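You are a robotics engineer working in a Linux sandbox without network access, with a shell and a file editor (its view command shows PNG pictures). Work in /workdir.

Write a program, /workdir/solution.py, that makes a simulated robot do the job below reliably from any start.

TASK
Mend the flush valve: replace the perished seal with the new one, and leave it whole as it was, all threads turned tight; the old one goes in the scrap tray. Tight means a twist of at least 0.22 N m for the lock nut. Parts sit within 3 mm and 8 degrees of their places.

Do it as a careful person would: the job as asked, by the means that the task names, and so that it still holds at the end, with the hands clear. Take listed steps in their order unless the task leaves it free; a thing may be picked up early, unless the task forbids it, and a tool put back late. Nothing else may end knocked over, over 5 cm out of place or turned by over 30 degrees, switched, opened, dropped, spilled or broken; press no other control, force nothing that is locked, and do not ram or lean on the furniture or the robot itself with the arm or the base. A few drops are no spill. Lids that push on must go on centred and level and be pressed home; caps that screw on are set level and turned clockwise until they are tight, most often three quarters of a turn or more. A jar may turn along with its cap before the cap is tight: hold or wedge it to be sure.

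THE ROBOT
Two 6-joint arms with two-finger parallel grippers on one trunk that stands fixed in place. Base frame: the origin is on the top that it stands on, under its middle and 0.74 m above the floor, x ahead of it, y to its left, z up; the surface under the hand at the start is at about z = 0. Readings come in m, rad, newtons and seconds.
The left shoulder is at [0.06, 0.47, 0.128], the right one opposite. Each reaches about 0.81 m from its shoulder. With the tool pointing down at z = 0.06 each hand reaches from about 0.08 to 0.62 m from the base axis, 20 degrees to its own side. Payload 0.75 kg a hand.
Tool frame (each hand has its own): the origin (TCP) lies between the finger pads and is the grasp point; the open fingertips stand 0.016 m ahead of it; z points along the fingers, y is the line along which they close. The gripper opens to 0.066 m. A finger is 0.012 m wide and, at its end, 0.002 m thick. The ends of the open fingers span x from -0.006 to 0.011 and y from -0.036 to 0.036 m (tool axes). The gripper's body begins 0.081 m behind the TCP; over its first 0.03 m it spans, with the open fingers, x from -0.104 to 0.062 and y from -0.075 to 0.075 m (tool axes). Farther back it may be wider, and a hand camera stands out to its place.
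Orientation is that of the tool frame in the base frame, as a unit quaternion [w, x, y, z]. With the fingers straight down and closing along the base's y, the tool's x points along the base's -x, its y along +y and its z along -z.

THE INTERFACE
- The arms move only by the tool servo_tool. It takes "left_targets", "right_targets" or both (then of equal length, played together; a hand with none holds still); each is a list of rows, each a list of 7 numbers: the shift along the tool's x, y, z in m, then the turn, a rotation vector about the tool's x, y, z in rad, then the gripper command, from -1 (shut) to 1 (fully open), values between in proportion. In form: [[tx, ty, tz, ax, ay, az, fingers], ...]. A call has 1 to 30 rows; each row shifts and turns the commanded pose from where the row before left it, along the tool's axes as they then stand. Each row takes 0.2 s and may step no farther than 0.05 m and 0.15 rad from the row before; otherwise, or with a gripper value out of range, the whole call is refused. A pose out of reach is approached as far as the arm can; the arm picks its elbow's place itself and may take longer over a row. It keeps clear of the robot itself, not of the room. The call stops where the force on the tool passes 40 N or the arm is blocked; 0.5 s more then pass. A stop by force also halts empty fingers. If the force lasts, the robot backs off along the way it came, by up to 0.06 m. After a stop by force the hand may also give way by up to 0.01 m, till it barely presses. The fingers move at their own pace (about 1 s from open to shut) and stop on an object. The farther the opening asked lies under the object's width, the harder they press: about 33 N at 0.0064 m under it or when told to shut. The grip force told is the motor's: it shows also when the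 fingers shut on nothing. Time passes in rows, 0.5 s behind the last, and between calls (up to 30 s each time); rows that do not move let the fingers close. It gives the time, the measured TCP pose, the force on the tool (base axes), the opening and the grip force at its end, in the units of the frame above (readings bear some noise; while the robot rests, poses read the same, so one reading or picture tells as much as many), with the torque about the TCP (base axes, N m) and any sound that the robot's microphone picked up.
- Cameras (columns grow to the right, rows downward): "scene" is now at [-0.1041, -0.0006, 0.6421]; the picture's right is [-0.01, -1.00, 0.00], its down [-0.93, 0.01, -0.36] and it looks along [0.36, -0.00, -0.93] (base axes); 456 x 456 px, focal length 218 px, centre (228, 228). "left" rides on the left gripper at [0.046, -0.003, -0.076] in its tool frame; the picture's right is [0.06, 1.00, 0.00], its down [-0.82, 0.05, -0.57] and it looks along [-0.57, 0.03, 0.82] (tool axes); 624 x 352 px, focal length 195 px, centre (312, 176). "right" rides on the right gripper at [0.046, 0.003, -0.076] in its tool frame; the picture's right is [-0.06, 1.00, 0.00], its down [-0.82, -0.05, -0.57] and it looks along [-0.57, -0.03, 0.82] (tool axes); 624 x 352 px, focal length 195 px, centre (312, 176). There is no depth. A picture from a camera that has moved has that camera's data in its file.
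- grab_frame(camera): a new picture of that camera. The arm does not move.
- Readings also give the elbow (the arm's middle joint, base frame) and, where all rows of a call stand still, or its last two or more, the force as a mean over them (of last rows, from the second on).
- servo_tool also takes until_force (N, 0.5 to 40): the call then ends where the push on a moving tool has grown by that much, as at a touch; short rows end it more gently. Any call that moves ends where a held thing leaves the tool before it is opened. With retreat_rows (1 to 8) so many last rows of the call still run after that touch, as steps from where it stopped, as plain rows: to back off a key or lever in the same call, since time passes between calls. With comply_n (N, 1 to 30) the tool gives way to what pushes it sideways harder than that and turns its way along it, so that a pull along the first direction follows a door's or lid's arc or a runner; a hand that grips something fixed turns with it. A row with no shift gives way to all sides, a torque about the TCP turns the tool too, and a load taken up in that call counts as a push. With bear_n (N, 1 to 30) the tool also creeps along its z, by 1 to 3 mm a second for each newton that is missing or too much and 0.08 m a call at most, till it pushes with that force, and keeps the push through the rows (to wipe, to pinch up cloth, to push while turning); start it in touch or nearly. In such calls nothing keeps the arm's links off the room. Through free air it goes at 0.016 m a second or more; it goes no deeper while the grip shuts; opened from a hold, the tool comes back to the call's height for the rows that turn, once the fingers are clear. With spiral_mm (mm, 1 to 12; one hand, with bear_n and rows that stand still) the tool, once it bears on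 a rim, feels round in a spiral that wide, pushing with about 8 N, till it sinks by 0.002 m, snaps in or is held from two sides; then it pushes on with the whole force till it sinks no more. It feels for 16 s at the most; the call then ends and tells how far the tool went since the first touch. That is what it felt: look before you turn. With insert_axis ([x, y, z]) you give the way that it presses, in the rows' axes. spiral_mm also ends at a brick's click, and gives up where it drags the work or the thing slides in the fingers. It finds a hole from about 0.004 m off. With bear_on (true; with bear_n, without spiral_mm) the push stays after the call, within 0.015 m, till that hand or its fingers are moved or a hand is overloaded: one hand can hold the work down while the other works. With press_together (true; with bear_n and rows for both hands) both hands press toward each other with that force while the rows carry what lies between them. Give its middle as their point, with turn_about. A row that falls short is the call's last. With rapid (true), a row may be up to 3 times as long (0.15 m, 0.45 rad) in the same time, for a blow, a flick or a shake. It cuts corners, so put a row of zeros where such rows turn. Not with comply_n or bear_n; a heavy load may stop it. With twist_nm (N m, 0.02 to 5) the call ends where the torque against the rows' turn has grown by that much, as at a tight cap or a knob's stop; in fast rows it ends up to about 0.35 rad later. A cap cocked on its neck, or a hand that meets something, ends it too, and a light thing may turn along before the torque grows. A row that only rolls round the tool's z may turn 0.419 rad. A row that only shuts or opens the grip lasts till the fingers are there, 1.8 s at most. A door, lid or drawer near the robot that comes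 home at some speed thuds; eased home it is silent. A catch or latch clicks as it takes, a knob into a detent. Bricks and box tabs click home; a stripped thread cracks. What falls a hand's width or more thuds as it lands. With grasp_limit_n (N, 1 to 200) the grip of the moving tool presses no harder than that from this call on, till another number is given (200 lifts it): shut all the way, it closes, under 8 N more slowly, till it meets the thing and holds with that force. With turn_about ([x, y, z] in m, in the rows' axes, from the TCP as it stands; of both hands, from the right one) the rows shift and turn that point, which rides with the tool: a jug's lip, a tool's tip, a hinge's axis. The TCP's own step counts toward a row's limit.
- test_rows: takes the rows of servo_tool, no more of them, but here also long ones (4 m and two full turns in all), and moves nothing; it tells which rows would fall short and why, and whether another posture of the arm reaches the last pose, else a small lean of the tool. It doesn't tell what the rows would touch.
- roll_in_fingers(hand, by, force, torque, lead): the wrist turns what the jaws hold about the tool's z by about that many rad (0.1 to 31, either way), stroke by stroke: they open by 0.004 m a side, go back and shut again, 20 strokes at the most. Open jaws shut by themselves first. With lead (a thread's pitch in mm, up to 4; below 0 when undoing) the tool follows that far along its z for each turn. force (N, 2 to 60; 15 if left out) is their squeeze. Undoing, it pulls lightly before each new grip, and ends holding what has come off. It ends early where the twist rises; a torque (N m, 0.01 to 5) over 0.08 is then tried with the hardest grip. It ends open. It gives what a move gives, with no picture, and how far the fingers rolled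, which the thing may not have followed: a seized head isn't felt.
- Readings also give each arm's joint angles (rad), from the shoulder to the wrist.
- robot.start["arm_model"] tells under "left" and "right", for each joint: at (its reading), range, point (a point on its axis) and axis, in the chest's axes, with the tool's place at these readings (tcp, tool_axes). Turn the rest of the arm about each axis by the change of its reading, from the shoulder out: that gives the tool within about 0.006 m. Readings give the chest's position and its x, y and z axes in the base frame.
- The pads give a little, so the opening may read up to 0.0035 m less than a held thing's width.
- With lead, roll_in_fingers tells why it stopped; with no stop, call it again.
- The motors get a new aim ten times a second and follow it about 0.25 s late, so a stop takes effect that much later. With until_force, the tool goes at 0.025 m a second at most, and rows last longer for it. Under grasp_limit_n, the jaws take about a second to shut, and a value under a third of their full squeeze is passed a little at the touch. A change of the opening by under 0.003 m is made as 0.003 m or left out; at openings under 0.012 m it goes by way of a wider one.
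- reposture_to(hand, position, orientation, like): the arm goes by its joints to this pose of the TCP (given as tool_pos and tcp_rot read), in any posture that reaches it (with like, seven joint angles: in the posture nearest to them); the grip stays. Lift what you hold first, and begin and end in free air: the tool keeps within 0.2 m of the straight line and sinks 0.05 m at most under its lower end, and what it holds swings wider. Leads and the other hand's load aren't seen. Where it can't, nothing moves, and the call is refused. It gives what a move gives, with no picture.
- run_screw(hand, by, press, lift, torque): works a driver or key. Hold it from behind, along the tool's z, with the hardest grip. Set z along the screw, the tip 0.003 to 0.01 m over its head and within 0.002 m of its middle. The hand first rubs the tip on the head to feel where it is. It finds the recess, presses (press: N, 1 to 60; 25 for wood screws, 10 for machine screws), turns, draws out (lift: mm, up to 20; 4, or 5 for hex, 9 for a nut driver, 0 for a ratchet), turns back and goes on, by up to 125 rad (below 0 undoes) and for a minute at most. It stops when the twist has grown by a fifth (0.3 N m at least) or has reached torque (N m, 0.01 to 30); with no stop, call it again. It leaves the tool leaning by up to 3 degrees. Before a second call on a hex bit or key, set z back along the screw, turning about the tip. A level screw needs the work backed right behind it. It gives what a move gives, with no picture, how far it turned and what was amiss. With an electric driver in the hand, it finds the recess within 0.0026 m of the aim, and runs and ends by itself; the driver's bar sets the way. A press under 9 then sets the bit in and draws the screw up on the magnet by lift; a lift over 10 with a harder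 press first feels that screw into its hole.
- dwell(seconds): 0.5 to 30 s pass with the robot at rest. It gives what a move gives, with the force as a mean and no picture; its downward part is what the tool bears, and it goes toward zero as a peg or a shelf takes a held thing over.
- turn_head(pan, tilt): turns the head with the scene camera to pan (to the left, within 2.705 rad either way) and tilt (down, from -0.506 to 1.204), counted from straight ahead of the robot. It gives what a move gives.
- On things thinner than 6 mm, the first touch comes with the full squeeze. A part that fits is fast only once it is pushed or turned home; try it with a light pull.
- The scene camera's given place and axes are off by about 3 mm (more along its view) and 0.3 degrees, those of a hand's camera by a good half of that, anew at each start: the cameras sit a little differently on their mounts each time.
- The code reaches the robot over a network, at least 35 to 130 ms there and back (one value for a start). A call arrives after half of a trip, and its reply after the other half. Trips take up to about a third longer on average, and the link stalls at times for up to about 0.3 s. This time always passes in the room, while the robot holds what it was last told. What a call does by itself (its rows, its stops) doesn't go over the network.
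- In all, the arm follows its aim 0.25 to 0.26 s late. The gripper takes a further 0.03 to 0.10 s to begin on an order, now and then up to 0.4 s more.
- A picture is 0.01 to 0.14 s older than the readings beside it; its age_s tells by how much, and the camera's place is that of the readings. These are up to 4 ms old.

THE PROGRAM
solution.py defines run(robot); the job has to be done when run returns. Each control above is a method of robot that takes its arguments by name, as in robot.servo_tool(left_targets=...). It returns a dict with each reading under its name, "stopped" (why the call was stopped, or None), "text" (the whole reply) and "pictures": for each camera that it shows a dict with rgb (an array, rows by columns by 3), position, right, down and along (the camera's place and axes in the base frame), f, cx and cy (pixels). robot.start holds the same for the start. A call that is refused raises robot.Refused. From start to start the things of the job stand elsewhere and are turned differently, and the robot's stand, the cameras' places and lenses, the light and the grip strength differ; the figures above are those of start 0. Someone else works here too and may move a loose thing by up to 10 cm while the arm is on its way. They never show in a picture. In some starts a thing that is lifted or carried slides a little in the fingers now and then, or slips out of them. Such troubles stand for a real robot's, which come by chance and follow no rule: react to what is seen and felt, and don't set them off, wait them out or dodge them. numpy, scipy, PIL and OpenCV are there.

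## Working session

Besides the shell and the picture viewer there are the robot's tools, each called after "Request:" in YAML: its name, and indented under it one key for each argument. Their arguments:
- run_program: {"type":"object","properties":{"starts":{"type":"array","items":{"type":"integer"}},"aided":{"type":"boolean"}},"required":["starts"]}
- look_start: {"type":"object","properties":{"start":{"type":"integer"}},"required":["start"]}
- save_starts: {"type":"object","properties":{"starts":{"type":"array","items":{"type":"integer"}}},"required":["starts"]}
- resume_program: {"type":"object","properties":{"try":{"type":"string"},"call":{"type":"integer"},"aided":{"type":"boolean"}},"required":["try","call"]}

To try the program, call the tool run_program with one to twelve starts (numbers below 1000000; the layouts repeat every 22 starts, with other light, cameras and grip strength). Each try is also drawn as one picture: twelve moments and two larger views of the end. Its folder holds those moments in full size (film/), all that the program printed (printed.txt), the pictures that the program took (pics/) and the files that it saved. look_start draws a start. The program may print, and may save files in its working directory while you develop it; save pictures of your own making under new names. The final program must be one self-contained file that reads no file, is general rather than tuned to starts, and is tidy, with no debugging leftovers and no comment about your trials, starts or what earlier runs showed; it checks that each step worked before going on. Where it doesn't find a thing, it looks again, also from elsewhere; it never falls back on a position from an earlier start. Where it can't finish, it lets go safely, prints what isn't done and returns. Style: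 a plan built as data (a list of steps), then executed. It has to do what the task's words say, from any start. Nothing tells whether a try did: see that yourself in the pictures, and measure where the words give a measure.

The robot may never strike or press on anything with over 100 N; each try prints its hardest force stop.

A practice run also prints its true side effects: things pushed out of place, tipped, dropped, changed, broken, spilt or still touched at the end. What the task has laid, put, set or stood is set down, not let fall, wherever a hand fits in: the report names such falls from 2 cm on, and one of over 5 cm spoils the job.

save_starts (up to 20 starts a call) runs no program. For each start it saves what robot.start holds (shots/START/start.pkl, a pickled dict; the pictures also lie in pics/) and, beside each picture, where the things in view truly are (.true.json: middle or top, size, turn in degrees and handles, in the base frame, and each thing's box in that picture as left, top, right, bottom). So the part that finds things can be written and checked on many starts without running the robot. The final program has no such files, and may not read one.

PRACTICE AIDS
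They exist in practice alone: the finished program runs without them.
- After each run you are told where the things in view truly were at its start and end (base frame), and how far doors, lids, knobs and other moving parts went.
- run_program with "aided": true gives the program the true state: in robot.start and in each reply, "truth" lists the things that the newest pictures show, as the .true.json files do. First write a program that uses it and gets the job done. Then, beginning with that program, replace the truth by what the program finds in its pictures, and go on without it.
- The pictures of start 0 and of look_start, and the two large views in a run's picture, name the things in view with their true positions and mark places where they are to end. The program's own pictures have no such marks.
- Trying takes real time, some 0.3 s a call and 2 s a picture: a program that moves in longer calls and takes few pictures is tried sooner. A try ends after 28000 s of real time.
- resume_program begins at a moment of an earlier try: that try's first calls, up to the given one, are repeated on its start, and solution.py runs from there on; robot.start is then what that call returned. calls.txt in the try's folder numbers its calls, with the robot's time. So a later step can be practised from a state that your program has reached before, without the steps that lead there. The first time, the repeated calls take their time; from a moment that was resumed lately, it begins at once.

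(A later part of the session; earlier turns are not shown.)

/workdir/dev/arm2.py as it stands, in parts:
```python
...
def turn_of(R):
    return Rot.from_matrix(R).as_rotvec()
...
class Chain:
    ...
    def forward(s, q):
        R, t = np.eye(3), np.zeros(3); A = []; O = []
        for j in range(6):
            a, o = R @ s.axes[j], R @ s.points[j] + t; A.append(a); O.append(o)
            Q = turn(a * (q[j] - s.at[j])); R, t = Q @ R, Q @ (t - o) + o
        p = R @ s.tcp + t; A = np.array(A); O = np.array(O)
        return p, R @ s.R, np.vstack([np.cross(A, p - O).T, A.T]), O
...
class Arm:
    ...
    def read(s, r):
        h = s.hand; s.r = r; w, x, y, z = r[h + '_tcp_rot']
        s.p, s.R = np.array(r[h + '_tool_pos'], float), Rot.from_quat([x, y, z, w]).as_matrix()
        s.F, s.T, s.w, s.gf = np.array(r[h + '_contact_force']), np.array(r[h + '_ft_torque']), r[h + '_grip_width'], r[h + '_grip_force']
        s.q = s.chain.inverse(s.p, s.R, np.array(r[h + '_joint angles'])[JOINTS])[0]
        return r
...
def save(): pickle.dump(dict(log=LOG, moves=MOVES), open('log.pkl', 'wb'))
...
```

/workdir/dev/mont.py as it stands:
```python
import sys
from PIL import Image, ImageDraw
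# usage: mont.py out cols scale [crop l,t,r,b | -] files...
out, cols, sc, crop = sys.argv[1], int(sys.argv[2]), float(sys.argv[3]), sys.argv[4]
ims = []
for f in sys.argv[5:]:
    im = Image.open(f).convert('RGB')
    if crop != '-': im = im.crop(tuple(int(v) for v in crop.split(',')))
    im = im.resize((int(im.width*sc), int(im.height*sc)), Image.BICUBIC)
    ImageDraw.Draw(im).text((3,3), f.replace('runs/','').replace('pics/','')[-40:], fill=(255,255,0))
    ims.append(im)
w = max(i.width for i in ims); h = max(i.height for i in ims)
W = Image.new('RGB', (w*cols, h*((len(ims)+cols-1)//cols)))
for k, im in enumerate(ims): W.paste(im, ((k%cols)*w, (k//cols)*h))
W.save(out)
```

View /tmp/a.png

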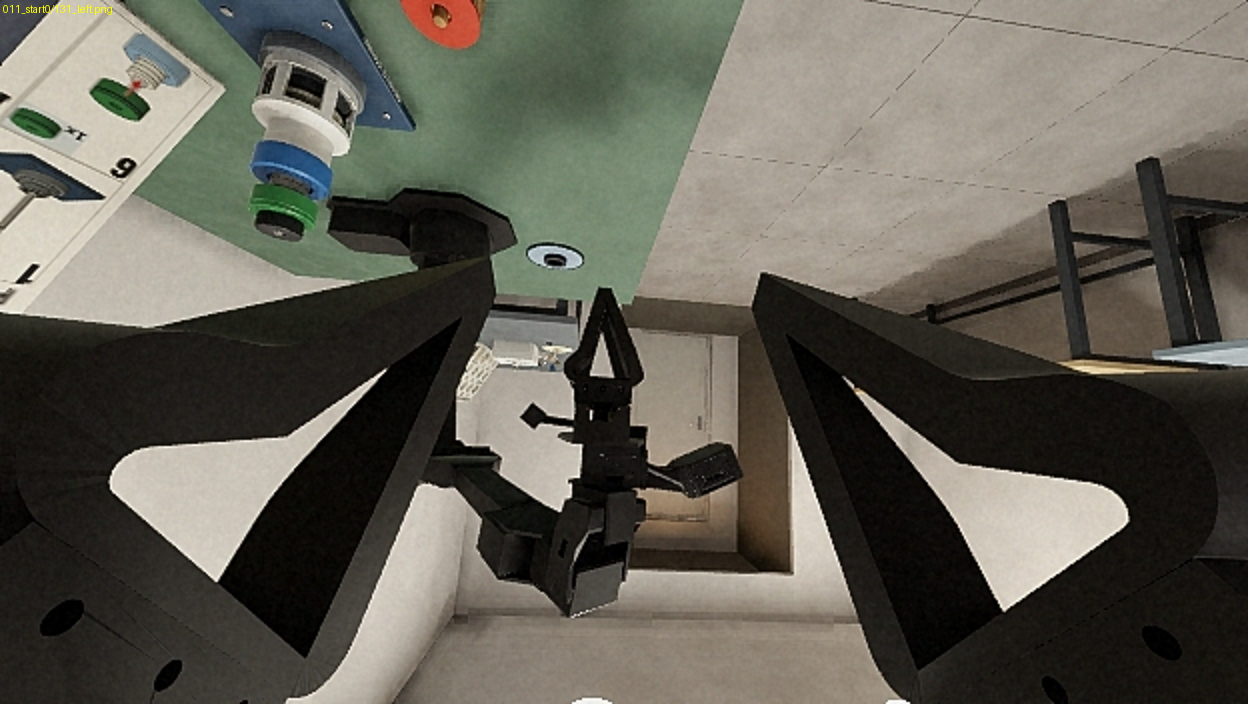

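```bash
cd /workdir; cat > /tmp/m.py <<'E'
import pickle,numpy as np,sys
np.set_printoptions(precision=1,suppress=True,linewidth=220)
exec(open('dev/ef.py').read()); exec(open('dev/arm2.py').read())
D=pickle.load(open('runs/011_start0/rec.pkl','rb')); R=D['rec']; ch=Chain(D['start'],'right')
f=lambda v,n=6:' '.join('%*.1f'%(n,x) for x in v)
for a,b in zip(R[:-1],R[1:]):
    if b['tag'] in('A','B'): continue
    p,Rr=ch.forward(b['qr'])[:2]
    print('%-5s'%b['tag'],'da',f((b['aims'][-1]-a['aims'][-1])*1e3,5),'| dq',f((b['qr']-a['qr'])*1e3,4),'| q-a',f((b['qr']-b['aims'][-1])*1e3,5),'|p-fk',f((b['p']-p)*1e3,4),'|',f(turn_of(b['R']@Rr.T)*1e3,4))
print(D['start']['text'][-1500:])
E
python3 /tmp/m.py; cat runs/011_start0/pics/131_left.json
```

```text
go    da 833.0 260.7 -75.9  -0.0 -184.7 -15.8 | dq 837.0 253.0 -55.0 -8.0 -183.0 -14.0 | q-a   0.1  -7.6  21.1  -9.9   0.2  10.7 |p-fk -0.2  0.1  0.4 |  1.9 -0.7 -0.4
rest  da   0.0   0.0   0.0   0.0   0.0   0.0 | dq  0.0  2.0 -2.0  0.0  0.0 -1.0 | q-a   0.1  -5.6  19.1  -9.9   0.2   9.7 |p-fk  0.1  0.2  0.2 |  1.9 -0.7 -0.0
rest  da   0.0   0.0   0.0   0.0   0.0   0.0 | dq  0.0  0.0 -2.0  0.0  0.0  0.0 | q-a   0.1  -5.6  17.1  -9.9   0.2   9.7 |p-fk  0.0  0.0 -0.2 |  1.3  0.6 -0.0
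rest  da   0.0   0.0   0.0   0.0   0.0   0.0 | dq  1.0  0.0  0.0  0.0  0.0  0.0 | q-a   4.1   0.5   1.6 -14.3   3.7  -0.4 |p-fk  0.3  0.3  0.2 |  1.1 -1.8 -0.7
rest  da   0.0   0.0   0.0   0.0   0.0   0.0 | dq  0.0  0.0  0.0  0.0  0.0  0.0 | q-a  10.3  14.2   5.7 -10.2   2.2  -0.4 |p-fk  0.3  0.4  0.4 |  3.3 -0.3  0.3
rest  da   0.0   0.0   0.0   0.0   0.0   0.0 | dq  0.0  0.0  0.0  0.0  0.0  0.0 | q-a   2.2  15.4   1.5 -14.5   6.6   5.8 |p-fk  0.1  0.1 -0.1 |  0.7  1.1  0.2
rest  da   0.0   0.0   0.0   0.0   0.0   0.0 | dq  0.0  0.0  0.0  0.0  0.0  0.0 | q-a   1.1   4.0  -2.6 -13.3   2.0  12.6 |p-fk -0.3 -0.3 -0.1 | -0.8 -0.5 -1.0
C     da  -3.9 -12.1   1.7  -6.5   6.3  29.6 | dq -2.0 -6.0 -9.0 -5.0 12.0 18.0 | q-a  11.4  11.1   2.2 -15.3   7.0   7.2 |p-fk -0.3  0.4 -0.8 | -2.2 -0.5 -0.5
C     da  32.7  22.4  17.3  11.1  17.6 -33.6 | dq 30.0 14.0 16.0 12.0 12.0 -30.0 | q-a   8.8   2.7   0.9 -14.4   1.4  10.9 |p-fk -0.4  0.3 -0.1 |  0.7  1.0  1.1
C     da -30.1 -15.7 -20.8  -8.8 -24.4   8.7 | dq -26.0 -8.0 -18.0 -8.0 -21.0  5.0 | q-a  12.8  10.4   3.7 -13.5   4.9   7.2 |p-fk  0.2  0.1 -0.1 |  0.2 -0.3 -1.5
C     da   6.1  -9.5  23.3   1.8  12.5  -8.3 | dq  3.0 -9.0 19.0  1.0 11.0 -8.0 | q-a   9.7  10.8  -0.6 -14.4   3.4   7.5 |p-fk -0.3  0.1  0.2 |  1.3  2.3  1.7
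C     da   5.1  21.1 -21.0  -9.5 -21.1   1.7 | dq  5.0 14.0 -17.0 -8.0 -20.0  3.0 | q-a   9.6   3.7   3.4 -12.8   4.5   8.7 |p-fk  0.5  0.1 -0.2 | -0.7 -0.5 -1.5
C     da  -7.7  -9.7  11.0  18.0  10.7  -2.2 | dq -5.0 -2.0  5.0 15.0 11.0 -5.0 | q-a  12.3  11.4  -2.6 -15.8   4.8   5.9 |p-fk -0.2 -0.2 -0.3 | -1.7  0.5 -0.7
C     da  22.0 -12.7 -13.3   2.8  15.7  11.4 | dq 19.0 -12.0 -9.0  2.0 16.0 12.0 | q-a   9.4  12.1   1.7 -16.6   5.1   6.5 |p-fk -0.3  0.2  0.2 |  0.5 -0.1  0.7
C     da -25.0  11.7   8.9  -3.2 -12.0  -9.2 | dq -24.0  5.0  9.0 -2.0 -16.0 -9.0 | q-a  10.3   5.4   1.8 -15.4   1.2   6.7 |p-fk -0.1  0.2  0.5 | -0.2  0.4  0.2
C     da  28.6   8.5  -8.0 -27.4   1.7   0.4 | dq 30.0  9.0 -9.0 -24.0  5.0 -1.0 | q-a  11.7   6.0   0.9 -12.0   4.5   5.4 |p-fk  0.4 -0.1  0.3 |  0.9 -0.9 -1.0
C     da -10.6  -0.2  -3.0  25.0  11.6  29.6 | dq -9.0  2.0 -5.0 24.0 14.0 29.0 | q-a  13.4   8.2  -1.1 -13.0   6.9   4.7 |p-fk  0.0  0.0  0.1 |  1.6  1.3 -1.3
C     da   1.4   2.8   4.7 -28.2 -26.0   1.8 | dq  0.0  0.0  2.0 -29.0 -28.0  5.0 | q-a  12.0   5.4  -3.8 -13.8   4.9   8.0 |p-fk  0.6 -0.1 -0.1 | -2.0 -1.2 -0.5
C     da  -0.9   9.1   6.7  26.3  -0.0 -28.7 | dq -2.0  8.0  9.0 26.0  0.0 -27.0 | q-a  10.9   4.3  -1.5 -14.1   4.9   9.7 |p-fk -0.1  0.2  0.1 |  1.0  0.9  1.4
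C     da -13.3 -14.3   7.5  -9.2  12.9  14.7 | dq -14.0 -8.0  8.0 -9.0 11.0 12.0 | q-a  10.1  10.6  -1.0 -13.9   2.9   7.0 |p-fk -0.3  0.2  0.2 |  1.7  0.5 -0.4
C     da  24.8  -3.3  10.1 -16.0  -1.4  -0.5 | dq 26.0 -2.0  9.0 -17.0  0.0  1.0 | q-a  11.3  11.9  -2.1 -15.0   4.3   8.5 |p-fk  0.4  0.3 -0.3 | -0.9 -1.9 -0.6
stair da -13.8   4.5  -9.1  19.0   7.1   0.8 | dq -8.0  0.0  0.0 15.0  7.0  0.0 | q-a  17.1   7.4   7.1 -18.9   4.2   7.7 |p-fk -0.2 -0.1 -0.2 | -1.6  0.4 -0.3
stair da   3.0   3.0   3.0   3.0   3.0   3.0 | dq  0.0  0.0  0.0  6.0  3.0  0.0 | q-a  14.1   4.4   4.1 -15.9   4.2   4.7 |p-fk  0.3  0.1 -0.1 |  0.4 -1.1 -0.6
stair da   3.0   3.0   3.0   3.0   3.0   3.0 | dq  0.0  0.0  0.0  3.0  4.0  2.0 | q-a  11.1   1.4   1.1 -15.9   5.2   3.7 |p-fk -0.1  0.2 -0.1 |  0.3  0.4  1.3
stair da   3.0   3.0   3.0   3.0   3.0   3.0 | dq  0.0  0.0  2.0  2.0 -2.0  2.0 | q-a   8.1  -1.6   0.1 -16.9   0.2   2.7 |p-fk  0.4  0.3 -0.2 |  0.4 -1.6 -1.0
stair da   3.0   3.0   3.0   3.0   3.0   3.0 | dq  0.0  0.0  2.0  5.0  3.0  2.0 | q-a   5.1  -4.6  -0.9 -14.9   0.2   1.7 |p-fk -0.0  0.4  0.2 |  1.3  0.9  0.7
stair da   3.0   3.0   3.0   3.0   3.0   3.0 | dq  3.0  7.0  1.0  0.0  6.0  1.0 | q-a   5.1  -0.6  -2.9 -17.9   3.2  -0.3 |p-fk  0.1 -0.2 -0.3 | -0.2  0.3 -1.3
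stair da   3.0   3.0   3.0   3.0   3.0   3.0 | dq  0.0  0.0  4.0  7.0  3.0  2.0 | q-a   2.1  -3.6  -1.9 -13.9   3.2  -1.3 |p-fk  0.0  0.2  0.3 |  1.6 -0.4  0.4
stair da   3.0   3.0   3.0   3.0   3.0   3.0 | dq  4.0  2.0  2.0  0.0  2.0  4.0 | q-a   3.1  -4.6  -2.9 -16.9   2.2  -0.3 |p-fk -0.2  0.3 -0.1 |  0.5 -1.3  0.4
stair da  -3.0  -3.0  -3.0  -3.0  -3.0  -3.0 | dq  1.0  1.0  1.0  0.0  3.0  1.0 | q-a   7.1  -0.6   1.1 -13.9   8.2   3.7 |p-fk -0.1  0.1 -0.2 |  1.2  0.6  0.4
stair da  -3.0  -3.0  -3.0  -3.0  -3.0  -3.0 | dq  0.0  0.0  0.0  0.0 -5.0  0.0 | q-a  10.1   2.4   4.1 -10.9   6.2   6.7 |p-fk  0.1  0.4 -0.4 |  0.5 -1.2  0.4
stair da  -3.0  -3.0  -3.0  -3.0  -3.0  -3.0 | dq  0.0  0.0 -1.0 -2.0  0.0  0.0 | q-a  13.1   5.4   6.1  -9.9   9.2   9.7 |p-fk -0.1  0.6 -0.2 |  0.8 -0.7  0.5
stair da  -3.0  -3.0  -3.0  -3.0  -3.0  -3.0 | dq -1.0  0.0 -2.0 -3.0 -3.0 -3.0 | q-a  15.1   8.4   7.1  -9.9   9.2   9.7 |p-fk  0.1  0.4 -0.3 |  1.2  1.8 -1.4
stair da  -3.0  -3.0  -3.0  -3.0  -3.0  -3.0 | dq -6.0  0.0 -2.0 -4.0 -7.0 -4.0 | q-a  12.1  11.4   8.1 -10.9   5.2   8.7 |p-fk -0.4  0.3 -0.2 | -2.3 -0.8  0.8
stair da  -3.0  -3.0  -3.0  -3.0  -3.0  -3.0 | dq -1.0  0.0 -3.0 -3.0 -2.0 -3.0 | q-a  14.1  14.4   8.1 -10.9   6.2   8.7 |p-fk -0.1  0.5 -0.3 | -0.4  0.5 -1.1
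stair da  -3.0  -3.0  -3.0  -3.0  -3.0  -3.0 | dq -4.0  0.0 -6.0 -4.0 -2.0 -4.0 | q-a  13.1  17.4   5.1 -11.9   7.2   7.7 |p-fk -0.3 -0.2 -0.5 | -1.5 -0.4 -0.9
stair da  -3.0  -3.0  -3.0  -3.0  -3.0  -3.0 | dq  0.0 -1.0 -5.0 -3.0  0.0 -1.0 | q-a  16.1  19.4   3.1 -11.9  10.2   9.7 |p-fk  0.2 -0.3 -0.0 |  0.9 -0.5 -0.3
stair da  -3.0  -3.0  -3.0  -3.0  -3.0  -3.0 | dq -3.0 -4.0  0.0 -4.0 -5.0 -4.0 | q-a  16.1  18.4   6.1 -12.9   8.2   8.7 |p-fk  0.4 -0.0  0.5 |  0.2  0.1 -1.2
stair da  -3.0  -3.0  -3.0  -3.0  -3.0  -3.0 | dq -2.0 -2.0 -7.0 -3.0  0.0  0.0 | q-a  17.1  19.4   2.1 -12.9  11.2  11.7 |p-fk -0.3 -0.0 -0.5 | -0.4 -0.2  1.1
stair da  -3.0  -3.0  -3.0  -3.0  -3.0  -3.0 | dq -4.0 -3.0 -2.0 -4.0 -4.0 -3.0 | q-a  16.1  19.4   3.1 -13.9  10.2  11.7 |p-fk -0.3 -0.4  0.0 | -1.0  0.5 -0.5
stair da  -3.0  -3.0  -3.0  -3.0  -3.0  -3.0 | dq -1.0 -2.0 -3.0 -1.0 -1.0 -4.0 | q-a  18.1  20.4   3.1 -11.9  12.2  10.7 |p-fk  0.0  0.2  0.3 |  1.6 -1.5 -0.6
stair da  -3.0  -3.0  -3.0  -3.0  -3.0  -3.0 | dq -6.0 -9.0 -2.0 -2.0 -9.0 -5.0 | q-a  15.1  14.4   4.1 -10.9   6.2   8.7 |p-fk -0.3  0.2 -0.8 | -1.5 -0.4  0.5
stair da  -3.0  -3.0  -3.0  -3.0  -3.0  -3.0 | dq -5.0  0.0 -2.0 -2.0  0.0 -5.0 | q-a  13.1  17.4   5.1  -9.9   9.2   6.7 |p-fk -0.4  0.3  0.1 |  0.8  0.3  0.7
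stair da  -3.0  -3.0  -3.0  -3.0  -3.0  -3.0 | dq -5.0 -1.0 -7.0 -2.0 -4.0 -4.0 | q-a  11.1  19.4   1.1  -8.9   8.2   5.7 |p-fk -0.3 -0.4 -0.3 | -1.2  0.6  1.9
stair da  -3.0  -3.0  -3.0  -3.0  -3.0  -3.0 | dq  0.0 -4.0 -1.0 -10.0 -3.0  0.0 | q-a  14.1  18.4   3.1 -15.9   8.2   8.7 |p-fk -0.3  0.1  0.1 |  0.4  0.6 -0.3
stair da   3.0   3.0   3.0   3.0   3.0   3.0 | dq  0.0 -2.0  0.0  3.0  0.0  0.0 | q-a  11.1  13.4   0.1 -15.9   5.2   5.7 |p-fk -0.6  0.3 -0.2 |  1.3  0.4 -0.4
stair da   3.0   3.0   3.0   3.0   3.0   3.0 | dq  0.0  0.0  0.0  4.0  0.0  0.0 | q-a   8.1  10.4  -2.9 -14.9   2.2   2.7 |p-fk -0.3 -0.2 -0.2 |  0.0  0.6 -0.7
stair da   3.0   3.0   3.0   3.0   3.0   3.0 | dq  2.0  0.0  0.0  2.0  9.0  0.0 | q-a   7.1   7.4  -5.9 -15.9   8.2  -0.3 |p-fk  0.2  0.3 -0.1 | -0.8  0.2 -1.2
stair da   3.0   3.0   3.0   3.0   3.0   3.0 | dq  1.0  0.0  1.0  5.0  0.0  4.0 | q-a   5.1   4.4  -7.9 -13.9   5.2   0.7 |p-fk -0.3 -0.2 -0.4 | -1.1 -0.7 -0.1
stair da   3.0   3.0   3.0   3.0   3.0   3.0 | dq  4.0  0.0  6.0  2.0  5.0  2.0 | q-a   6.1   1.4  -4.9 -14.9   7.2  -0.3 |p-fk  0.2  0.2 -0.2 | -0.0 -0.9 -0.7
stair da   3.0   3.0   3.0   3.0   3.0   3.0 | dq  2.0  2.0  1.0  3.0  0.0  3.0 | q-a   5.1   0.4  -6.9 -14.9   4.2  -0.3 |p-fk -0.1 -0.2 -0.1 | -1.3  0.3 -1.4
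stair da   3.0   3.0   3.0   3.0   3.0   3.0 | dq  0.0  2.0  2.0  2.0  2.0  0.0 | q-a   2.1  -0.6  -7.9 -15.9   3.2  -3.3 |p-fk -0.2 -0.1 -0.3 |  0.6  0.0 -1.6
stair da   3.0   3.0   3.0   3.0   3.0   3.0 | dq  7.0  3.0  5.0  5.0  1.0  7.0 | q-a   6.1  -0.6  -5.9 -13.9   1.2   0.7 |p-fk  0.3  0.1 -0.4 | -1.7  0.9  0.9
go    da   0.0   0.0   0.0   0.0   0.0   0.0 | dq  0.0  2.0  0.0  2.0  2.0  0.0 | q-a   6.1   1.4  -5.9 -11.9   3.2   0.7 |p-fk  0.3 -0.0 -0.1 | -0.4 -0.9  0.8
D     da   0.0   2.2 -35.8   0.0  33.6   0.0 | dq  0.0  0.0 -24.0  0.0 33.0  0.0 | q-a   6.1  -0.9   5.9 -11.9   2.7   0.7 |p-fk  0.2  0.1 -0.3 |  0.1 -0.5  1.1
D     da   0.0   3.5 -37.3   0.0  33.8   0.0 | dq  0.0  4.0 -33.0  0.0 32.0  0.0 | q-a   6.1  -0.4  10.2 -11.9   0.9   0.7 |p-fk  0.2  0.1  0.3 |  3.1 -0.3  1.5
D     da   0.0   4.7 -38.7   0.0  34.0   0.0 | dq  0.0  5.0 -42.0  0.0 35.0  0.0 | q-a   6.1  -0.0   6.9 -11.9   1.8   0.7 |p-fk  0.4  0.2 -0.1 |  1.1 -0.5 -0.9
D     da   0.0  12.8 -81.8   0.0  69.0   0.0 | dq  0.0 10.0 -79.0  0.0 68.0  0.0 | q-a   6.1  -2.8   9.7 -12.0   0.8   0.7 |p-fk -0.1  0.2 -0.7 |  0.1 -0.8 -0.1
D     da   0.0  18.0 -89.0   0.0  70.9   0.0 | dq  1.0 19.0 -90.0  0.0 73.0  0.0 | q-a   7.1  -1.9   8.6 -12.0   2.9   0.7 |p-fk  0.0  0.4 -0.4 | -0.7 -0.9 -0.3
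D     da  -0.0  24.2 -98.1   0.0  73.9   0.0 | dq  0.0 28.0 -105.0 -2.0 77.0  0.0 | q-a   7.1   1.9   1.7 -14.0   6.0   0.7 |p-fk -0.5  0.0 -0.0 |  2.0  0.8  1.3
D     da  -0.0 -23.9  97.6  -0.0 -73.8  -0.0 | dq  2.0 -3.0 80.0  0.0 -68.0  0.0 | q-a   9.1  22.8 -15.9 -14.0  11.7   0.7 |p-fk -0.0 -0.2  0.1 |  2.4  1.5 -1.6
D     da  -0.0 -18.1  89.1  -0.0 -71.0  -0.0 | dq  0.0 -23.0 94.0  0.0 -74.0  0.0 | q-a   9.1  17.9 -10.9 -14.0   8.7   0.7 |p-fk -0.1  0.1 -0.7 | -1.9  0.0  0.2
D     da  -0.0 -12.9  82.0  -0.0 -69.1  -0.0 | dq  0.0 -14.0 82.0  0.0 -68.0  2.0 | q-a   9.1  16.8 -11.0 -13.9   9.8   2.7 |p-fk -0.1  0.1 -0.6 | -2.0  0.3  1.3
D     da  -0.0  -4.7  38.7  -0.0 -34.0  -0.0 | dq  0.0 -3.0 39.0  0.0 -33.0  0.0 | q-a   9.1  18.5 -10.7 -13.9  10.8   2.7 |p-fk -0.1 -0.1  0.2 |  1.0  0.6  0.8
D     da  -0.0  -3.5  37.3  -0.0 -33.8  -0.0 | dq  0.0 -5.0 38.0  0.0 -36.0  0.0 | q-a   9.1  17.0  -9.9 -13.9   8.6   2.7 |p-fk -0.1 -0.1 -0.1 | -0.5 -1.0  0.3
D     da  -0.0  -2.4  36.0  -0.0 -33.6  -0.0 | dq  0.0 -2.0 35.0  0.0 -34.0  0.0 | q-a   9.1  17.3 -10.9 -13.9   8.2   2.7 |p-fk  0.1 -0.1  0.0 | -1.5 -1.0 -0.2
D     da  -0.0  -1.3  34.7  -0.0 -33.4  -0.0 | dq  0.0  0.0 33.0  0.0 -33.0  0.0 | q-a   9.1  18.6 -12.6 -13.9   8.7   2.7 |p-fk -0.2 -0.1 -0.6 | -1.5 -1.0  2.2
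time_s: 0.0
left_tool_pos: [0.2999, 0.4693, 0.3236]
left_tcp_rot: [-0.009, 0.0, 1.0, 0.001]
left_contact_force: [0.4, 0.0, 0.3]
left_ft_torque: [-0.01, -0.03, -0.01]
left_grip_width: 0.066
left_grip_force: 0.0
left_joint angles: [0.005, -0.333, 0.0, 1.59, -0.002, 1.902, 0.003]
left_elbow: [0.0179, 0.47, 0.431]
right_tool_pos: [0.2918, -0.3008, 0.3528]
right_tcp_rot: [-0.004, -0.001, 1.0, -0.004]
right_contact_force: [-0.4, 0.5, 0.5]
right_ft_torque: [0.03, 0.03, 0.01]
right_grip_width: 0.066
right_grip_force: 0.1
right_joint angles: [0.632, -0.15, 0.0, 1.312, -0.002, 1.991, 0.628]
right_elbow: [0.072, -0.462, 0.4341]
chest position: [0.0, -0.0, 0.1281]
chest axes: [[1.0, 0.0004, 0.0], [-0.0004, 1.0, 0.0], [0.0, 0.0, 1.0]]
head pan, tilt: [-0.01, 1.201]
{"position": [0.3276, 0.2063, 0.3409], "right": [0.9982, 0.0356, -0.0495], "down": [0.0537, -0.128, 0.9904], "along": [0.0289, -0.9911, -0.1296], "f": 194.9, "cx": 312.0, "cy": 176.0, "age_s": 0.037}
```

```bash
cd /workdir; for s in 3 10 12; do echo "== $s"; grep -v settle runs/009_start$s/printed.txt | cut -c1-235 | head -82 | grep -v "^gripped\|^down\|^lifted t" ; done
```

```text
== 3
mount [ 0.0439  0.0039 -0.0759] 0.9791666666666666
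fix dp [ 5.7  4.1 -2.1] dR [-1.01 -3.74  3.63] in 0.92 tcp [  4.3   3.3 226.8]
at nut dp [ 5.8  2.8 -3.3] dR [-0.98 -3.71  4.09] in 0.95 tcp [ -0.1  -1.2 189.8]
turned 0.92 rise 0.4 F [ -0.8  -6.  -16. ] w 0.03 z 192.6 k nut [  86 -151  181] y58 t0 | stand [  86 -151   94] y89 t0
turned 1.85 rise 0.1 F [  1.7   0.2 -15.4] w 0.03 z 192.4 k nut [  86 -151  182] y30 t0 | stand [  86 -151   94] y89 t0
turned 2.77 rise 0.3 F [ -1.4  -3.1 -16.8] w 0.03 z 195.3 k nut [  86 -152  184] y2 t0 | stand [  86 -151   94] y89 t0
turned 3.69 rise 1.1 F [  0.8  -3.4 -17.3] w 0.03 z 195.8 k nut [  88 -153  186] y-29 t1 | stand [  88 -152   95] y90 t1
turned 4.62 rise 1.1 F [  1.4  -5.6 -18.8] w 0.03 z 199.2 k nut [  89 -153  186] y-60 t1 | stand [  89 -152   95] y89 t1
turned 5.54 rise 1.2 F [  1.6  -2.8 -15.6] w 0.03 z 199.3 k nut [  90 -151  189] y-89 t2 | stand [  92 -148   96] y95 t2
turned 6.46 rise 1.0 F [  1.4   4.  -15.8] w 0.03 z 200.1 k nut [  88 -150  190] y89 t2 | stand [  90 -148   96] y97 t2
turned 7.39 rise 5.5 F [-0.1  0.5 -3.5] w 0.03 z 208.3 k nut [  89 -148  196] y-150 t4 | stand [  91 -145   94] y97 t0
k nut [  84 -151  210] y-150 t4 |  head [  91 -145  163] y94 t0 | float [  90 -143  126] y96 t0 |  cage [  91 -145   74] y97 t0 | stand [  91 -145   94] y97 t0
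k nut [ 250 -304   24] y-2 t4
k nut [ 249 -304    7] y-2 t0
k nut [ 249 -304    7] y-2 t0
above head dp [-0.5 -0.6 -3.8] dR [-0.59 -3.72 -2.67] in 0.81 tcp [ -7.4  -0.8 234.2]
at head dp [-0.9 -2.6 -2.8] dR [-1.22 -3.62 -2.66] in 0.79 tcp [  0.1  -4.4 173.4]
turned 0.00 rise 5.1 F [ 1.6  0.2 -5.3] w 0.0449 z 177.9  head [  90 -146  168] y94 t1 | stand [  91 -145   94] y97 t0
k nut [ 249 -304    7] y-2 t0 |  head [  90 -147  225] y93 t1 | float [  90 -144  126] y96 t0 |  cage [  91 -145   74] y97 t0 |  tube [  91 -144  111] y96 t0 | stand [  91 -145   94] y97 t0
 head [ 333 -294   26] y41 t5
 head [ 337 -299   11] y42 t1
 head [ 337 -299   10] y42 t0
above float dp [ 2.2 -3.9 -2.1] dR [-0.44 -3.28 -3.15] in 0.86 tcp [ -0.1   3.  235.8]
at float dp [ 0.8 -5.1 -1.8] dR [ 1.41 -2.96 -2.18] in 0.78 tcp [ -1.7  -0.  135.1]
turned 0.00 rise 5.2 F [-0.4  0.9 -5.1] w 0.0545 z 138.8 float [  93 -143  131] y96 t0 |  tube [  91 -144  111] y96 t0 | stand [  91 -145   94] y97 t0
k nut [ 249 -304    7] y-2 t0 |  head [ 337 -299   10] y42 t0 | float [  91 -140  232] y94 t1 |  cage [  91 -145   74] y97 t0 |  tube [  91 -144  111] y95 t0 | stand [  91 -145   94] y97 t0
STOP stopped in row 18 (right hand): the held thing left the tool; the commanded pose is now the measured one
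float [ 430 -422   12] y52 t0
float [ 430 -422   12] y52 t0
float [ 430 -422   12] y52 t0
above cage dp [-3.3  7.1 -4.2] dR [-2.55 -4.24 -2.72] in 0.95 tcp [ -5.8   9.9 227.1]
at cage dp [-1.3 -1.9 -3.8] dR [-1.95 -2.98 -1.61] in 0.86 tcp [  0.5 -10.2 116.9]
turned 0.00 rise 4.2 F [-0.5 -0.6 -5.1] w 0.0458 z 119.0  cage [  92 -145   78] y97 t0 |  tube [  91 -144  111] y96 t0 | stand [  91 -145   94] y97 t0
k nut [ 249 -304    7] y-2 t0 |  head [ 337 -299   10] y42 t0 | float [ 430 -422   12] y52 t0 |  cage [  94 -142  249] y95 t0 |  tube [  91 -144  111] y96 t0 |  seal [  91 -145   58] y97 t0 | stand [  91 -145   94] y97 t0
 cage [ 288 -396   60] y28 t3
 cage [ 291 -397   41] y29 t2
 cage [ 291 -397   40] y27 t0
above tube dp [ 2.3  0.2 -1.2] dR [-1.43 -3.24 -2.98] in 0.98 tcp [  1.3   2.4 232.6]
at tube dp [ 4.9 -3.2 -5.8] dR [-0.74 -1.21 -2.13] in 0.78 tcp [  5.4  -1.2 146.8]
turned 0.00 rise 3.4 F [ 1.9  0.  -6.4] w 0.0257 z 151.8  tube [  91 -145  114] y99 t1 |  tube [  91 -145  114] y99 t1 | stand [  91 -145   94] y97 t0
k nut [ 249 -304    7] y-2 t0 |  head [ 337 -299   10] y42 t0 | float [ 430 -422   12] y52 t0 |  cage [ 291 -397   40] y27 t0 |  tube [  86 -144  256] y97 t1 |  seal [  90 -145   58] y100 t0 | stand [  91 -145   94] y97 t0
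 tube [ 348 -462   62] y15 t2
 tube [ 351 -461   51] y17 t2
 tube [ 351 -461   50] y20 t0
above seal dp [ 2.9 -0.3 -1.6] dR [-1.22 -2.25 -3.25] in 0.97 tcp [  0.4   0.5 233.8]
[1.09   0.0538 1.7016 0.6737 1.7793 1.033 ]
tilted top dp [ -2.2  -2.7 -13. ] dR [-1.04 -2.17 -3.45] in 1.00 tcp [  4.2   1.2 213.6]
tilted mid dp [ -4.2  -8.3 -12.2] dR [-0.3  -2.32 -2.71] in 0.99 tcp [  6.9  -4.  148. ]
tilted low dp [ -6.4 -10.8 -10.6] dR [-0.05 -2.73 -2.09] in 0.88 tcp [ 6.6 -5.2 87.2]
[1.0725 0.2928 1.9281 0.655  1.4287 0.7637]
 seal [  91 -146   59] y101 t0 | stand [  91 -145   94] y97 t0
lift t=238 tcp [-0.4 -0.5 -0.6] F [ 0.9 -0.6 -4.9] T [ 0.16 -0.08  0.01] w 0.0571 gf 9.4 []
 seal [  91 -146   77] y101 t3 | stand [  91 -145   94] y97 t0
lift t=239 tcp [-0.6 -0.9 -0.2] F [-0.8 -1.6 -5.7] T [ 0.19 -0.03 -0.07] w 0.0571 gf 9.9 []
 seal [  91 -145  118] y101 t3 | stand [  91 -145   94] y97 t0
lift t=241 tcp [-1.3 -1.3 -1.7] F [-0.2 -2.  -7. ] T [ 0.16 -0.09  0.04] w 0.0571 gf 9.5 []
 seal [  91 -144  156] y100 t3 | stand [  91 -145   94] y97 t0
lift t=243 tcp [-2.5 -0.7  0. ] F [-0.7 -0.9 -4.7] T [ 0.08 -0.14 -0.01] w 0.0571 gf 9.8 []
 seal [  90 -142  197] y99 t3 | stand [  91 -145   94] y97 t0
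lift t=244 tcp [-0.7 -0.9 -1.3] F [-0.8 -0.2 -4.7] T [0.16 0.   0.01] w 0.0571 gf 10.1 []
 seal [  92 -142  216] y99 t3 | stand [  91 -145   94] y97 t0
== 10
mount [ 0.0449  0.0017 -0.0748] 0.9791666666666666
fix dp [-2.   1.  -1.6] dR [-0.63  1.27  3.58] in 0.93 tcp [ -1.3   2.1 231. ]
at nut dp [-2.2  0.3 -1.3] dR [-0.61  1.11  2.91] in 0.93 tcp [ -1.7   0.2 190.4]
turned 0.92 rise 0.1 F [ -0.3  -0.6 -14.2] w 0.03 z 192.0 k nut [ 135 -150  181] y50 t0 | stand [ 135 -150   94] y90 t0
turned 1.85 rise 0.0 F [ -0.5  -5.5 -17. ] w 0.03 z 191.0 k nut [ 131 -155  182] y22 t0 | stand [ 131 -155   94] y95 t0
turned 2.77 rise 0.4 F [ -0.3  -1.8 -15.7] w 0.03 z 194.8 k nut [ 130 -156  184] y-8 t0 | stand [ 130 -155   94] y94 t0
turned 3.69 rise 0.4 F [ -1.9  -4.3 -15.1] w 0.0296 z 195.6 k nut [ 131 -159  185] y-73 t1 | stand [ 132 -159   95] y90 t0
turned 4.62 rise 0.3 F [ -2.8  -3.9 -19.6] w 0.0283 z 201.0 k nut [ 122 -155  187] y-143 t2 | stand [ 122 -152   96] y80 t2
turned 5.54 rise 1.3 F [ -2.1  -1.5 -16.8] w 0.0286 z 197.8 k nut [ 126 -157  187] y69 t1 | stand [ 126 -155   95] y78 t1
turned 6.46 rise 0.6 F [ -2.5  -6.4 -17.7] w 0.03 z 199.9 k nut [ 128 -154  188] y-155 t1 | stand [ 127 -153   95] y76 t1
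turned 7.39 rise 0.3 F [ -3.6  -0.3 -15.7] w 0.03 z 198.9 k nut [ 128 -153  188] y-36 t1 | stand [ 126 -152   95] y75 t1
turned 8.31 rise -0.4 F [ -3.9  -9.4 -21.6] w 0.03 z 201.9 k nut [ 137 -157  189] y81 t1 | stand [ 135 -158   96] y82 t1
turned 9.23 rise 7.5 F [-1.  -1.  -4.3] w 0.03 z 209.4 k nut [ 135 -154  196] y-72 t3 | stand [ 133 -153   94] y78 t0
k nut [ 134 -154  209] y-72 t3 |  head [ 133 -153  163] y78 t0 | float [ 134 -153  126] y78 t0 |  cage [ 134 -153   74] y78 t0 | stand [ 133 -153   94] y78 t0
k nut [ 309 -291   21] y78 t3
k nut [ 310 -296    7] y77 t0
k nut [ 310 -296    7] y77 t0
above head dp [ 0.7  2.7 -1.4] dR [0.19 1.93 4.07] in 0.65 tcp [  1.5   3.3 233.1]
at head dp [-0.1  2.3 -1.2] dR [-0.42  1.41 13.92] in 0.71 tcp [ -3.4   0.9 172. ]
turned 0.00 rise 4.4 F [-0.4  1.1 -4.5] w 0.0439 z 179.6  head [ 134 -153  168] y78 t0 | stand [ 133 -153   94] y78 t0
k nut [ 310 -296    7] y77 t0 |  head [ 134 -154  223] y78 t0 | float [ 134 -153  126] y78 t0 |  cage [ 134 -153   74] y78 t0 |  tube [ 133 -153  111] y78 t0 | stand [ 133 -153   94] y78 t0
 head [ 385 -299   26] y28 t2
 head [ 385 -297   10] y31 t0
 head [ 385 -297   10] y31 t0
above float dp [-2.7  4.3 -2.2] dR [-1.03  0.66 15.15] in 0.94 tcp [ -2.2   1.3 233.4]
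at float dp [-2.   3.4  0.3] dR [-0.28 -0.05 14.98] in 0.94 tcp [  2.1   1.1 138.7]
turned 0.00 rise 4.1 F [-0.2 -0.5 -4.5] w 0.0533 z 141.3 float [ 132 -153  131] y78 t0 |  tube [ 133 -153  111] y78 t0 | stand [ 133 -153   94] y78 t0
k nut [ 310 -296    7] y77 t0 |  head [ 385 -297   10] y31 t0 | float [ 139 -153  230] y79 t2 |  cage [ 134 -153   74] y78 t0 |  tube [ 133 -153  111] y78 t0 | stand [ 133 -153   94] y78 t0
float [ 427 -391   24] y14 t5
float [ 431 -387   12] y16 t1
float [ 431 -387   12] y16 t0
above cage dp [-3.3  6.   0.4] dR [-1.67  0.2  15.74] in 0.90 tcp [ -6.4  -2.6 228.7]
at cage dp [-0.6  3.1 -4.2] dR [-0.15  0.2  15.43] in 0.86 tcp [  2.9  -2.  112. ]
turned 0.00 rise 3.8 F [ 0.2 -0.5 -5. ] w 0.0456 z 122.2  cage [ 132 -152   78] y80 t0 |  tube [ 133 -153  111] y78 t0 | stand [ 133 -153   94] y78 t0
k nut [ 310 -296    7] y77 t0 |  head [ 385 -297   10] y31 t0 | float [ 431 -387   12] y16 t0 |  cage [ 132 -153  244] y81 t0 | stand [ 133 -153   94] y78 t0
 cage [ 335 -399   55] y15 t1
 cage [ 335 -400   40] y18 t0
 cage [ 335 -400   40] y18 t0
above tube dp [0.7 5.9 0.5] dR [-1.3   1.25 15.56] in 0.98 tcp [ -2.3   2.5 233.4]
at tube dp [ 2.5  4.8 -1.9] dR [-1.28  1.74 16.1 ] in 0.76 tcp [  0.3   2.7 149.4]
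turned 0.00 rise 6.3 F [ 1.4  0.3 -4.4] w 0.0241 z 155.0  tube [ 133 -153  117] y74 t1 |  tube [ 133 -153  117] y74 t1 | stand [ 133 -153   94] y78 t0
k nut [ 310 -296    7] y77 t0 |  head [ 385 -297   10] y31 t0 | float [ 431 -387   12] y16 t0 |  cage [ 335 -400   40] y18 t0 |  tube [ 133 -149  259] y75 t1 |  seal [ 134 -153   58] y75 t0 | stand [ 133 -153   94] y78 t0
 tube [ 409 -465   66] y-2 t5
 tube [ 412 -465   51] y-2 t3
 tube [ 411 -464   50] y0 t0
above seal dp [3.4 5.4 1. ] dR [-1.72  1.7  15.54] in 0.90 tcp [ -3.7  -4.4 231.4]
[ 0.9289 -0.0324  1.7836  0.6691  1.6412  1.1506]
tilted top dp [ 3.3 10.9 -1.9] dR [ 2.14  1.12 14.73] in 1.00 tcp [ 10.9   7.5 222.8]
tilted mid dp [ 3.3  7.8 -1.2] dR [ 2.53  0.86 14.55] in 0.95 tcp [  6.9  -3.3 148.2]
tilted low dp [ 1.9  7.4 -1.2] dR [ 2.87  0.17 14.16] in 0.87 tcp [ 8.4  1.  84.4]
[0.9389 0.235  2.0263 0.6715 1.3033 0.88  ]
 seal [ 134 -152   58] y76 t0 | stand [ 133 -153   94] y78 t0
lift t=254 tcp [-0.1 -0.7 -2.6] F [-1.8  4.1 -8.2] T [ 0.11 -0.14 -0.08] w 0.0573 gf 9.6 []
 seal [ 133 -154   77] y76 t0 | stand [ 133 -153   94] y78 t0
lift t=255 tcp [ 2.   1.5 -0.3] F [ 0.4  6.4 -6.6] T [-0.04 -0.02  0.08] w 0.0523 gf 3.2 []
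 seal [ 133 -154  111] y72 t17 | stand [ 133 -154   94] y78 t0
STOP stopped in row 1 (right hand): the held thing left the tool; the commanded pose is now the measured one
lift t=257 tcp [  3.6   6.7 -39. ] F [ 1.4  6.9 -3.6] T [-0.12  0.11  0.06] w 0.0359 gf 3.5 []
 seal [ 133 -156  112] y70 t18 | stand [ 133 -155   95] y78 t1
lift t=259 tcp [ 0.4 -4.6 -0.8] F [-0.3 -0.3 -4.6] T [ 0.05 -0.19  0.02] w 0.0048 gf 0.1 []
 seal [ 138 -163   58] y69 t0 | stand [ 137 -163   94] y72 t0
lift t=260 tcp [-0.6 -2.2  0.8] F [ 0.4 -0.1 -3.2] T [ 0.06 -0.19  0.  ] w 0.0 gf 12.7 []
 seal [ 138 -163   58] y69 t0 | stand [ 137 -163   94] y72 t0
== 12
mount [ 0.0457  0.0045 -0.0757] 0.96875
fix dp [ 1.6 -3.2 -2. ] dR [-1.83 -0.08 -0.86] in 0.91 tcp [ -1.4  -4.1 230.2]
at nut dp [ 2.  -4.8 -1.9] dR [-1.22  0.02 -0.42] in 0.93 tcp [ -1.5  -4.1 191.7]
turned 0.92 rise 0.1 F [  0.7  -2.4 -14.2] w 0.0301 z 193.3 k nut [ 135 -100  181] y45 t0 | stand [ 135 -100   94] y90 t0
turned 1.85 rise 1.1 F [ -0.7  -4.6 -16.6] w 0.0301 z 191.6 k nut [ 136 -104  183] y18 t1 | stand [ 137 -103   95] y88 t1
turned 2.77 rise 1.2 F [ -0.4  -7.8 -20.4] w 0.0298 z 196.1 k nut [ 136 -104  184] y-11 t1 | stand [ 137 -103   95] y88 t1
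turned 3.69 rise 0.7 F [  0.7  -6.3 -15.1] w 0.0298 z 197.3 k nut [ 140 -101  185] y-40 t1 | stand [ 141 -101   95] y91 t1
turned 4.62 rise 0.7 F [ -0.2  -7.1 -19.1] w 0.0301 z 196.6 k nut [ 141 -102  187] y-71 t1 | stand [ 142 -102   95] y89 t1
turned 5.54 rise 0.6 F [  0.2  -4.  -17. ] w 0.0301 z 200.0 k nut [ 140 -104  187] y172 t1 | stand [ 141 -103   95] y88 t1
turned 6.46 rise 0.6 F [  1.2  -4.2 -15.8] w 0.0301 z 199.9 k nut [ 142 -102  188] y47 t0 | stand [ 143 -101   95] y90 t1
turned 7.39 rise 4.5 F [ 1.5 -0.5 -4.5] w 0.0301 z 204.5 k nut [ 143 -101  193] y19 t1 | stand [ 143 -101   94] y90 t0
k nut [ 133 -101  209] y20 t1 |  head [ 143 -101  163] y78 t0 | float [ 142 -101  126] y90 t0 |  cage [ 143 -101   74] y90 t0 | stand [ 143 -101   94] y90 t0
k nut [ 304 -296   23] y170 t1
k nut [ 302 -296    7] y170 t0
k nut [ 302 -296    7] y170 t0
above head dp [-5.6 -2.7 -2.7] dR [-1.96  0.03 -0.68] in 0.93 tcp [ -6.7   0.9 233.9]
at head dp [-5.2 -4.  -2.7] dR [-1.45  0.3  -0.26] in 0.92 tcp [  0.3   1.5 176.9]
turned 0.00 rise 4.1 F [-1.4 -2.2 -4.5] w 0.0446 z 177.5  head [ 144 -100  167] y78 t0 | stand [ 143 -101   94] y90 t0
k nut [ 302 -296    7] y170 t0 |  head [144 -99 219] y78 t0 | float [ 142 -101  126] y90 t0 |  cage [ 143 -101   74] y90 t0 |  tube [ 143 -101  111] y90 t0 | stand [ 143 -101   94] y90 t0
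 head [ 397 -290   26] y27 t3
 head [ 390 -300   11] y27 t1
 head [ 390 -300   10] y28 t0
above float dp [-5.5 -3.8 -3.3] dR [-1.18  0.19 -0.12] in 0.97 tcp [ -3.8  -1.3 236.3]
at float dp [-5.  -4.4 -1. ] dR [-0.79  0.33 -0.65] in 0.90 tcp [  2.6   1.1 139.2]
turned 0.00 rise 6.3 F [-0.6  0.1 -4.3] w 0.0533 z 139.3 float [ 142 -101  133] y90 t0 |  tube [ 143 -101  111] y89 t0 | stand [ 143 -101   94] y90 t0
k nut [ 302 -296    7] y170 t0 |  head [ 390 -300   10] y28 t0 | float [144 -97 235] y90 t0 |  cage [ 143 -101   74] y90 t0 |  tube [ 143 -100  111] y87 t0 | stand [ 143 -101   94] y90 t0
float [ 434 -383   28] y24 t3
float [ 431 -383   13] y25 t1
float [ 431 -383   12] y25 t0
above cage dp [-3.7 -3.1 -6. ] dR [-1.38  0.78 -0.55] in 0.90 tcp [  2.9  -3.  220.9]
at cage dp [-4.5 -4.4 -5.1] dR [-1.52  0.8  -0.79] in 0.91 tcp [  0.3  -3.5 118. ]
turned 0.00 rise 4.5 F [-0.3 -2.  -4.1] w 0.0459 z 123.2  cage [ 142 -102   79] y90 t0 |  tube [ 142 -100  111] y88 t0 | stand [ 143 -101   94] y90 t0
k nut [ 302 -296    7] y170 t0 |  head [ 390 -300   10] y28 t0 | float [ 431 -383   12] y25 t0 |  cage [ 141 -104  244] y90 t1 | stand [ 143 -101   94] y90 t0
 cage [ 333 -391   57] y25 t3
 cage [ 337 -397   40] y26 t0
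 cage [ 337 -397   40] y26 t0
above tube dp [-3.3 -3.1 -2.6] dR [-1.78  1.16 -0.86] in 0.91 tcp [  2.9   1.6 230.6]
at tube dp [-2.  -3.4 -5.6] dR [-1.67  1.7  -0.6 ] in 0.74 tcp [ -0.5  -2.6 146.6]
turned 0.00 rise 4.3 F [ 1.3  0.3 -5.5] w 0.0254 z 151.5  tube [ 143 -101  115] y89 t1 |  tube [ 143 -101  115] y89 t1 | stand [ 143 -101   94] y90 t0
k nut [ 302 -296    7] y170 t0 |  head [ 390 -300   10] y28 t0 | float [ 431 -383   12] y25 t0 |  cage [ 337 -397   40] y26 t0 |  tube [ 138 -102  260] y91 t1 |  seal [ 143 -101   58] y90 t0 | stand [ 143 -101   94] y90 t0
 tube [ 403 -458   61] y15 t4
 tube [ 409 -456   51] y16 t2
 tube [ 408 -455   50] y15 t0
above seal dp [-0.7 -2.8 -1.9] dR [-1.79  1.73 -0.8 ] in 0.95 tcp [ -3.6   1.  234.4]
[1.0278 0.2466 1.4093 0.6363 1.8252 1.0771]
tilted top dp [-2.7 -2.1 -4.6] dR [-1.65  1.43  0.13] in 1.00 tcp [ 13.5   1.1 223.7]
tilted mid dp [-4.  -2.4 -3.3] dR [-1.78  1.68  0.12] in 0.90 tcp [  5.6   2.5 144.1]
tilted low dp [-6.  -3.2 -3.2] dR [-1.47  1.    0.02] in 0.85 tcp [ 9.2 -0.6 83.4]
[1.0294 0.4224 1.7157 0.608  1.4415 0.8015]
 seal [ 143 -102   59] y91 t1 | stand [ 143 -101   94] y90 t0
lift t=242 tcp [ 1.  -0.3 -1.1] F [ 0.6  1.  -4.6] T [ 0.01 -0.03  0.  ] w 0.057 gf 10.1 []
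 seal [ 144 -101   80] y96 t1 | stand [ 143 -101   94] y90 t0
lift t=244 tcp [ 0.7 -0.7 -1.3] F [-0.5  0.5 -5.5] T [ 0.09 -0.06  0.01] w 0.057 gf 9.6 []
 seal [ 143 -102  120] y96 t1 | stand [ 143 -101   94] y90 t0
lift t=245 tcp [ 0.5 -0.1 -1.1] F [-0.6 -0.3 -4.4] T [ 0.05 -0.06  0.01] w 0.057 gf 9.8 []
 seal [ 143 -101  160] y96 t1 | stand [ 143 -101   94] y90 t0
lift t=247 tcp [ 0.4 -0.6 -2.5] F [-0.2  0.3 -4.5] T [ 0.02 -0.1   0.04] w 0.057 gf 9.9 []
 seal [ 143 -101  198] y96 t1 | stand [ 143 -101   94] y90 t0
lift t=248 tcp [ 0.7  0.1 -1.6] F [ 0.4 -1.6 -3.6] T [ 0.02 -0.14  0.01] w 0.057 gf 9.8 []
 seal [ 144 -100  219] y96 t1 | stand [ 143 -101   94] y90 t0
```

```bash
cd /workdir; python3 -c "
import pickle,glob
L=pickle.load(open('runs/009_start0/log.pkl','rb'))['log']
seen={}
for e in L:
    for t in e['truth']:
        seen[t['name']+str('top' in t)]=t
for t in seen.values(): print(t)
"; P=runs/009_start0/pics; python3 dev/mont.py /tmp/a.png 4 4 262,20,362,220 $P/{093,131,203,239}_right.png; python3 dev/mont.py /tmp/b.png 3 5 400,0,520,100 runs/011_start0/pics/131_left.png; python3 - <<'E'
from PIL import Image
a=Image.open('/workdir/runs/011_start0/pics/131_left.png').crop((100,0,260,130)).resize((960,780),Image.BICUBIC).rotate(180); a.save('/tmp/b.png')
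E
```

```text
{'name': 'new seal', 'centre': [0.182, -0.066, 0.026], 'size': [0.058, 0.058, 0.004], 'yaw': 61.0, 'tilt': 0, 'foot_top_z': [0.024, 0.029]}
{'name': 'valve cage', 'centre': [0.231, -0.397, 0.04], 'size': [0.071, 0.071, 0.08], 'yaw': 17.0, 'tilt': 0, 'foot_top_z': [0.0, 0.08]}
{'name': 'half-flush float', 'centre': [0.326, -0.387, 0.012], 'size': [0.056, 0.056, 0.024], 'yaw': 15.0, 'tilt': 0, 'foot_top_z': [0.0, 0.024]}
{'name': 'valve head', 'centre': [0.286, -0.301, 0.01], 'size': [0.046, 0.046, 0.02], 'yaw': 33.0, 'tilt': 0, 'foot_top_z': [0.0, 0.02]}
{'name': 'lock nut', 'centre': [0.205, -0.298, 0.007], 'size': [0.032, 0.032, 0.014], 'yaw': 36.0, 'tilt': 0, 'foot_top_z': [0.0, 0.014]}
{'name': 'scrap tray', 'top': [0.173, 0.067, 0.003], 'size': [0.118, 0.088], 'yaw': 74.0}
{'name': 'flush valve stand', 'centre': [0.035, -0.152, 0.094], 'size': [0.15, 0.12, 0.188], 'yaw': 91.0, 'tilt': 0, 'foot_top_z': [0.0, 0.188]}
{'name': 'seal peg', 'centre': [0.182, -0.066, 0.018], 'size': [0.06, 0.06, 0.036], 'yaw': 61.0, 'tilt': 0, 'foot_top_z': [0.0, 0.036]}
{'name': 'flush valve leaflet', 'centre': [-0.223, -0.011, 0.133], 'size': [0.42, 0.193, 0.265], 'yaw': 99.0, 'tilt': 0, 'foot_top_z': [0.0, 0.265]}
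{'name': 'scrap tray', 'centre': [0.173, 0.067, 0.014], 'size': [0.13, 0.1, 0.028], 'yaw': 74.0, 'tilt': 0, 'foot_top_z': [0.0, 0.028]}
{'name': 'spare peg', 'centre': [-0.08, 0.27, 0.018], 'size': [0.06, 0.06, 0.036], 'yaw': 90.0, 'tilt': 0, 'foot_top_z': [0.0, 0.036]}
{'name': 'filter mat', 'centre': [0.23, -0.57, 0.008], 'size': [0.12, 0.12, 0.016], 'yaw': 93.0, 'tilt': 0, 'foot_top_z': [0.0, 0.016]}
{'name': 'lift tube', 'centre': [0.308, -0.464, 0.05], 'size': [0.054, 0.054, 0.1], 'yaw': -8.0, 'tilt': 0, 'foot_top_z': [0.0, 0.1]}
{'name': 'perished seal', 'centre': [0.035, -0.152, 0.058], 'size': [0.058, 0.058, 0.004], 'yaw': 79.0, 'tilt': 0, 'foot_top_z': [0.056, 0.061]}
```

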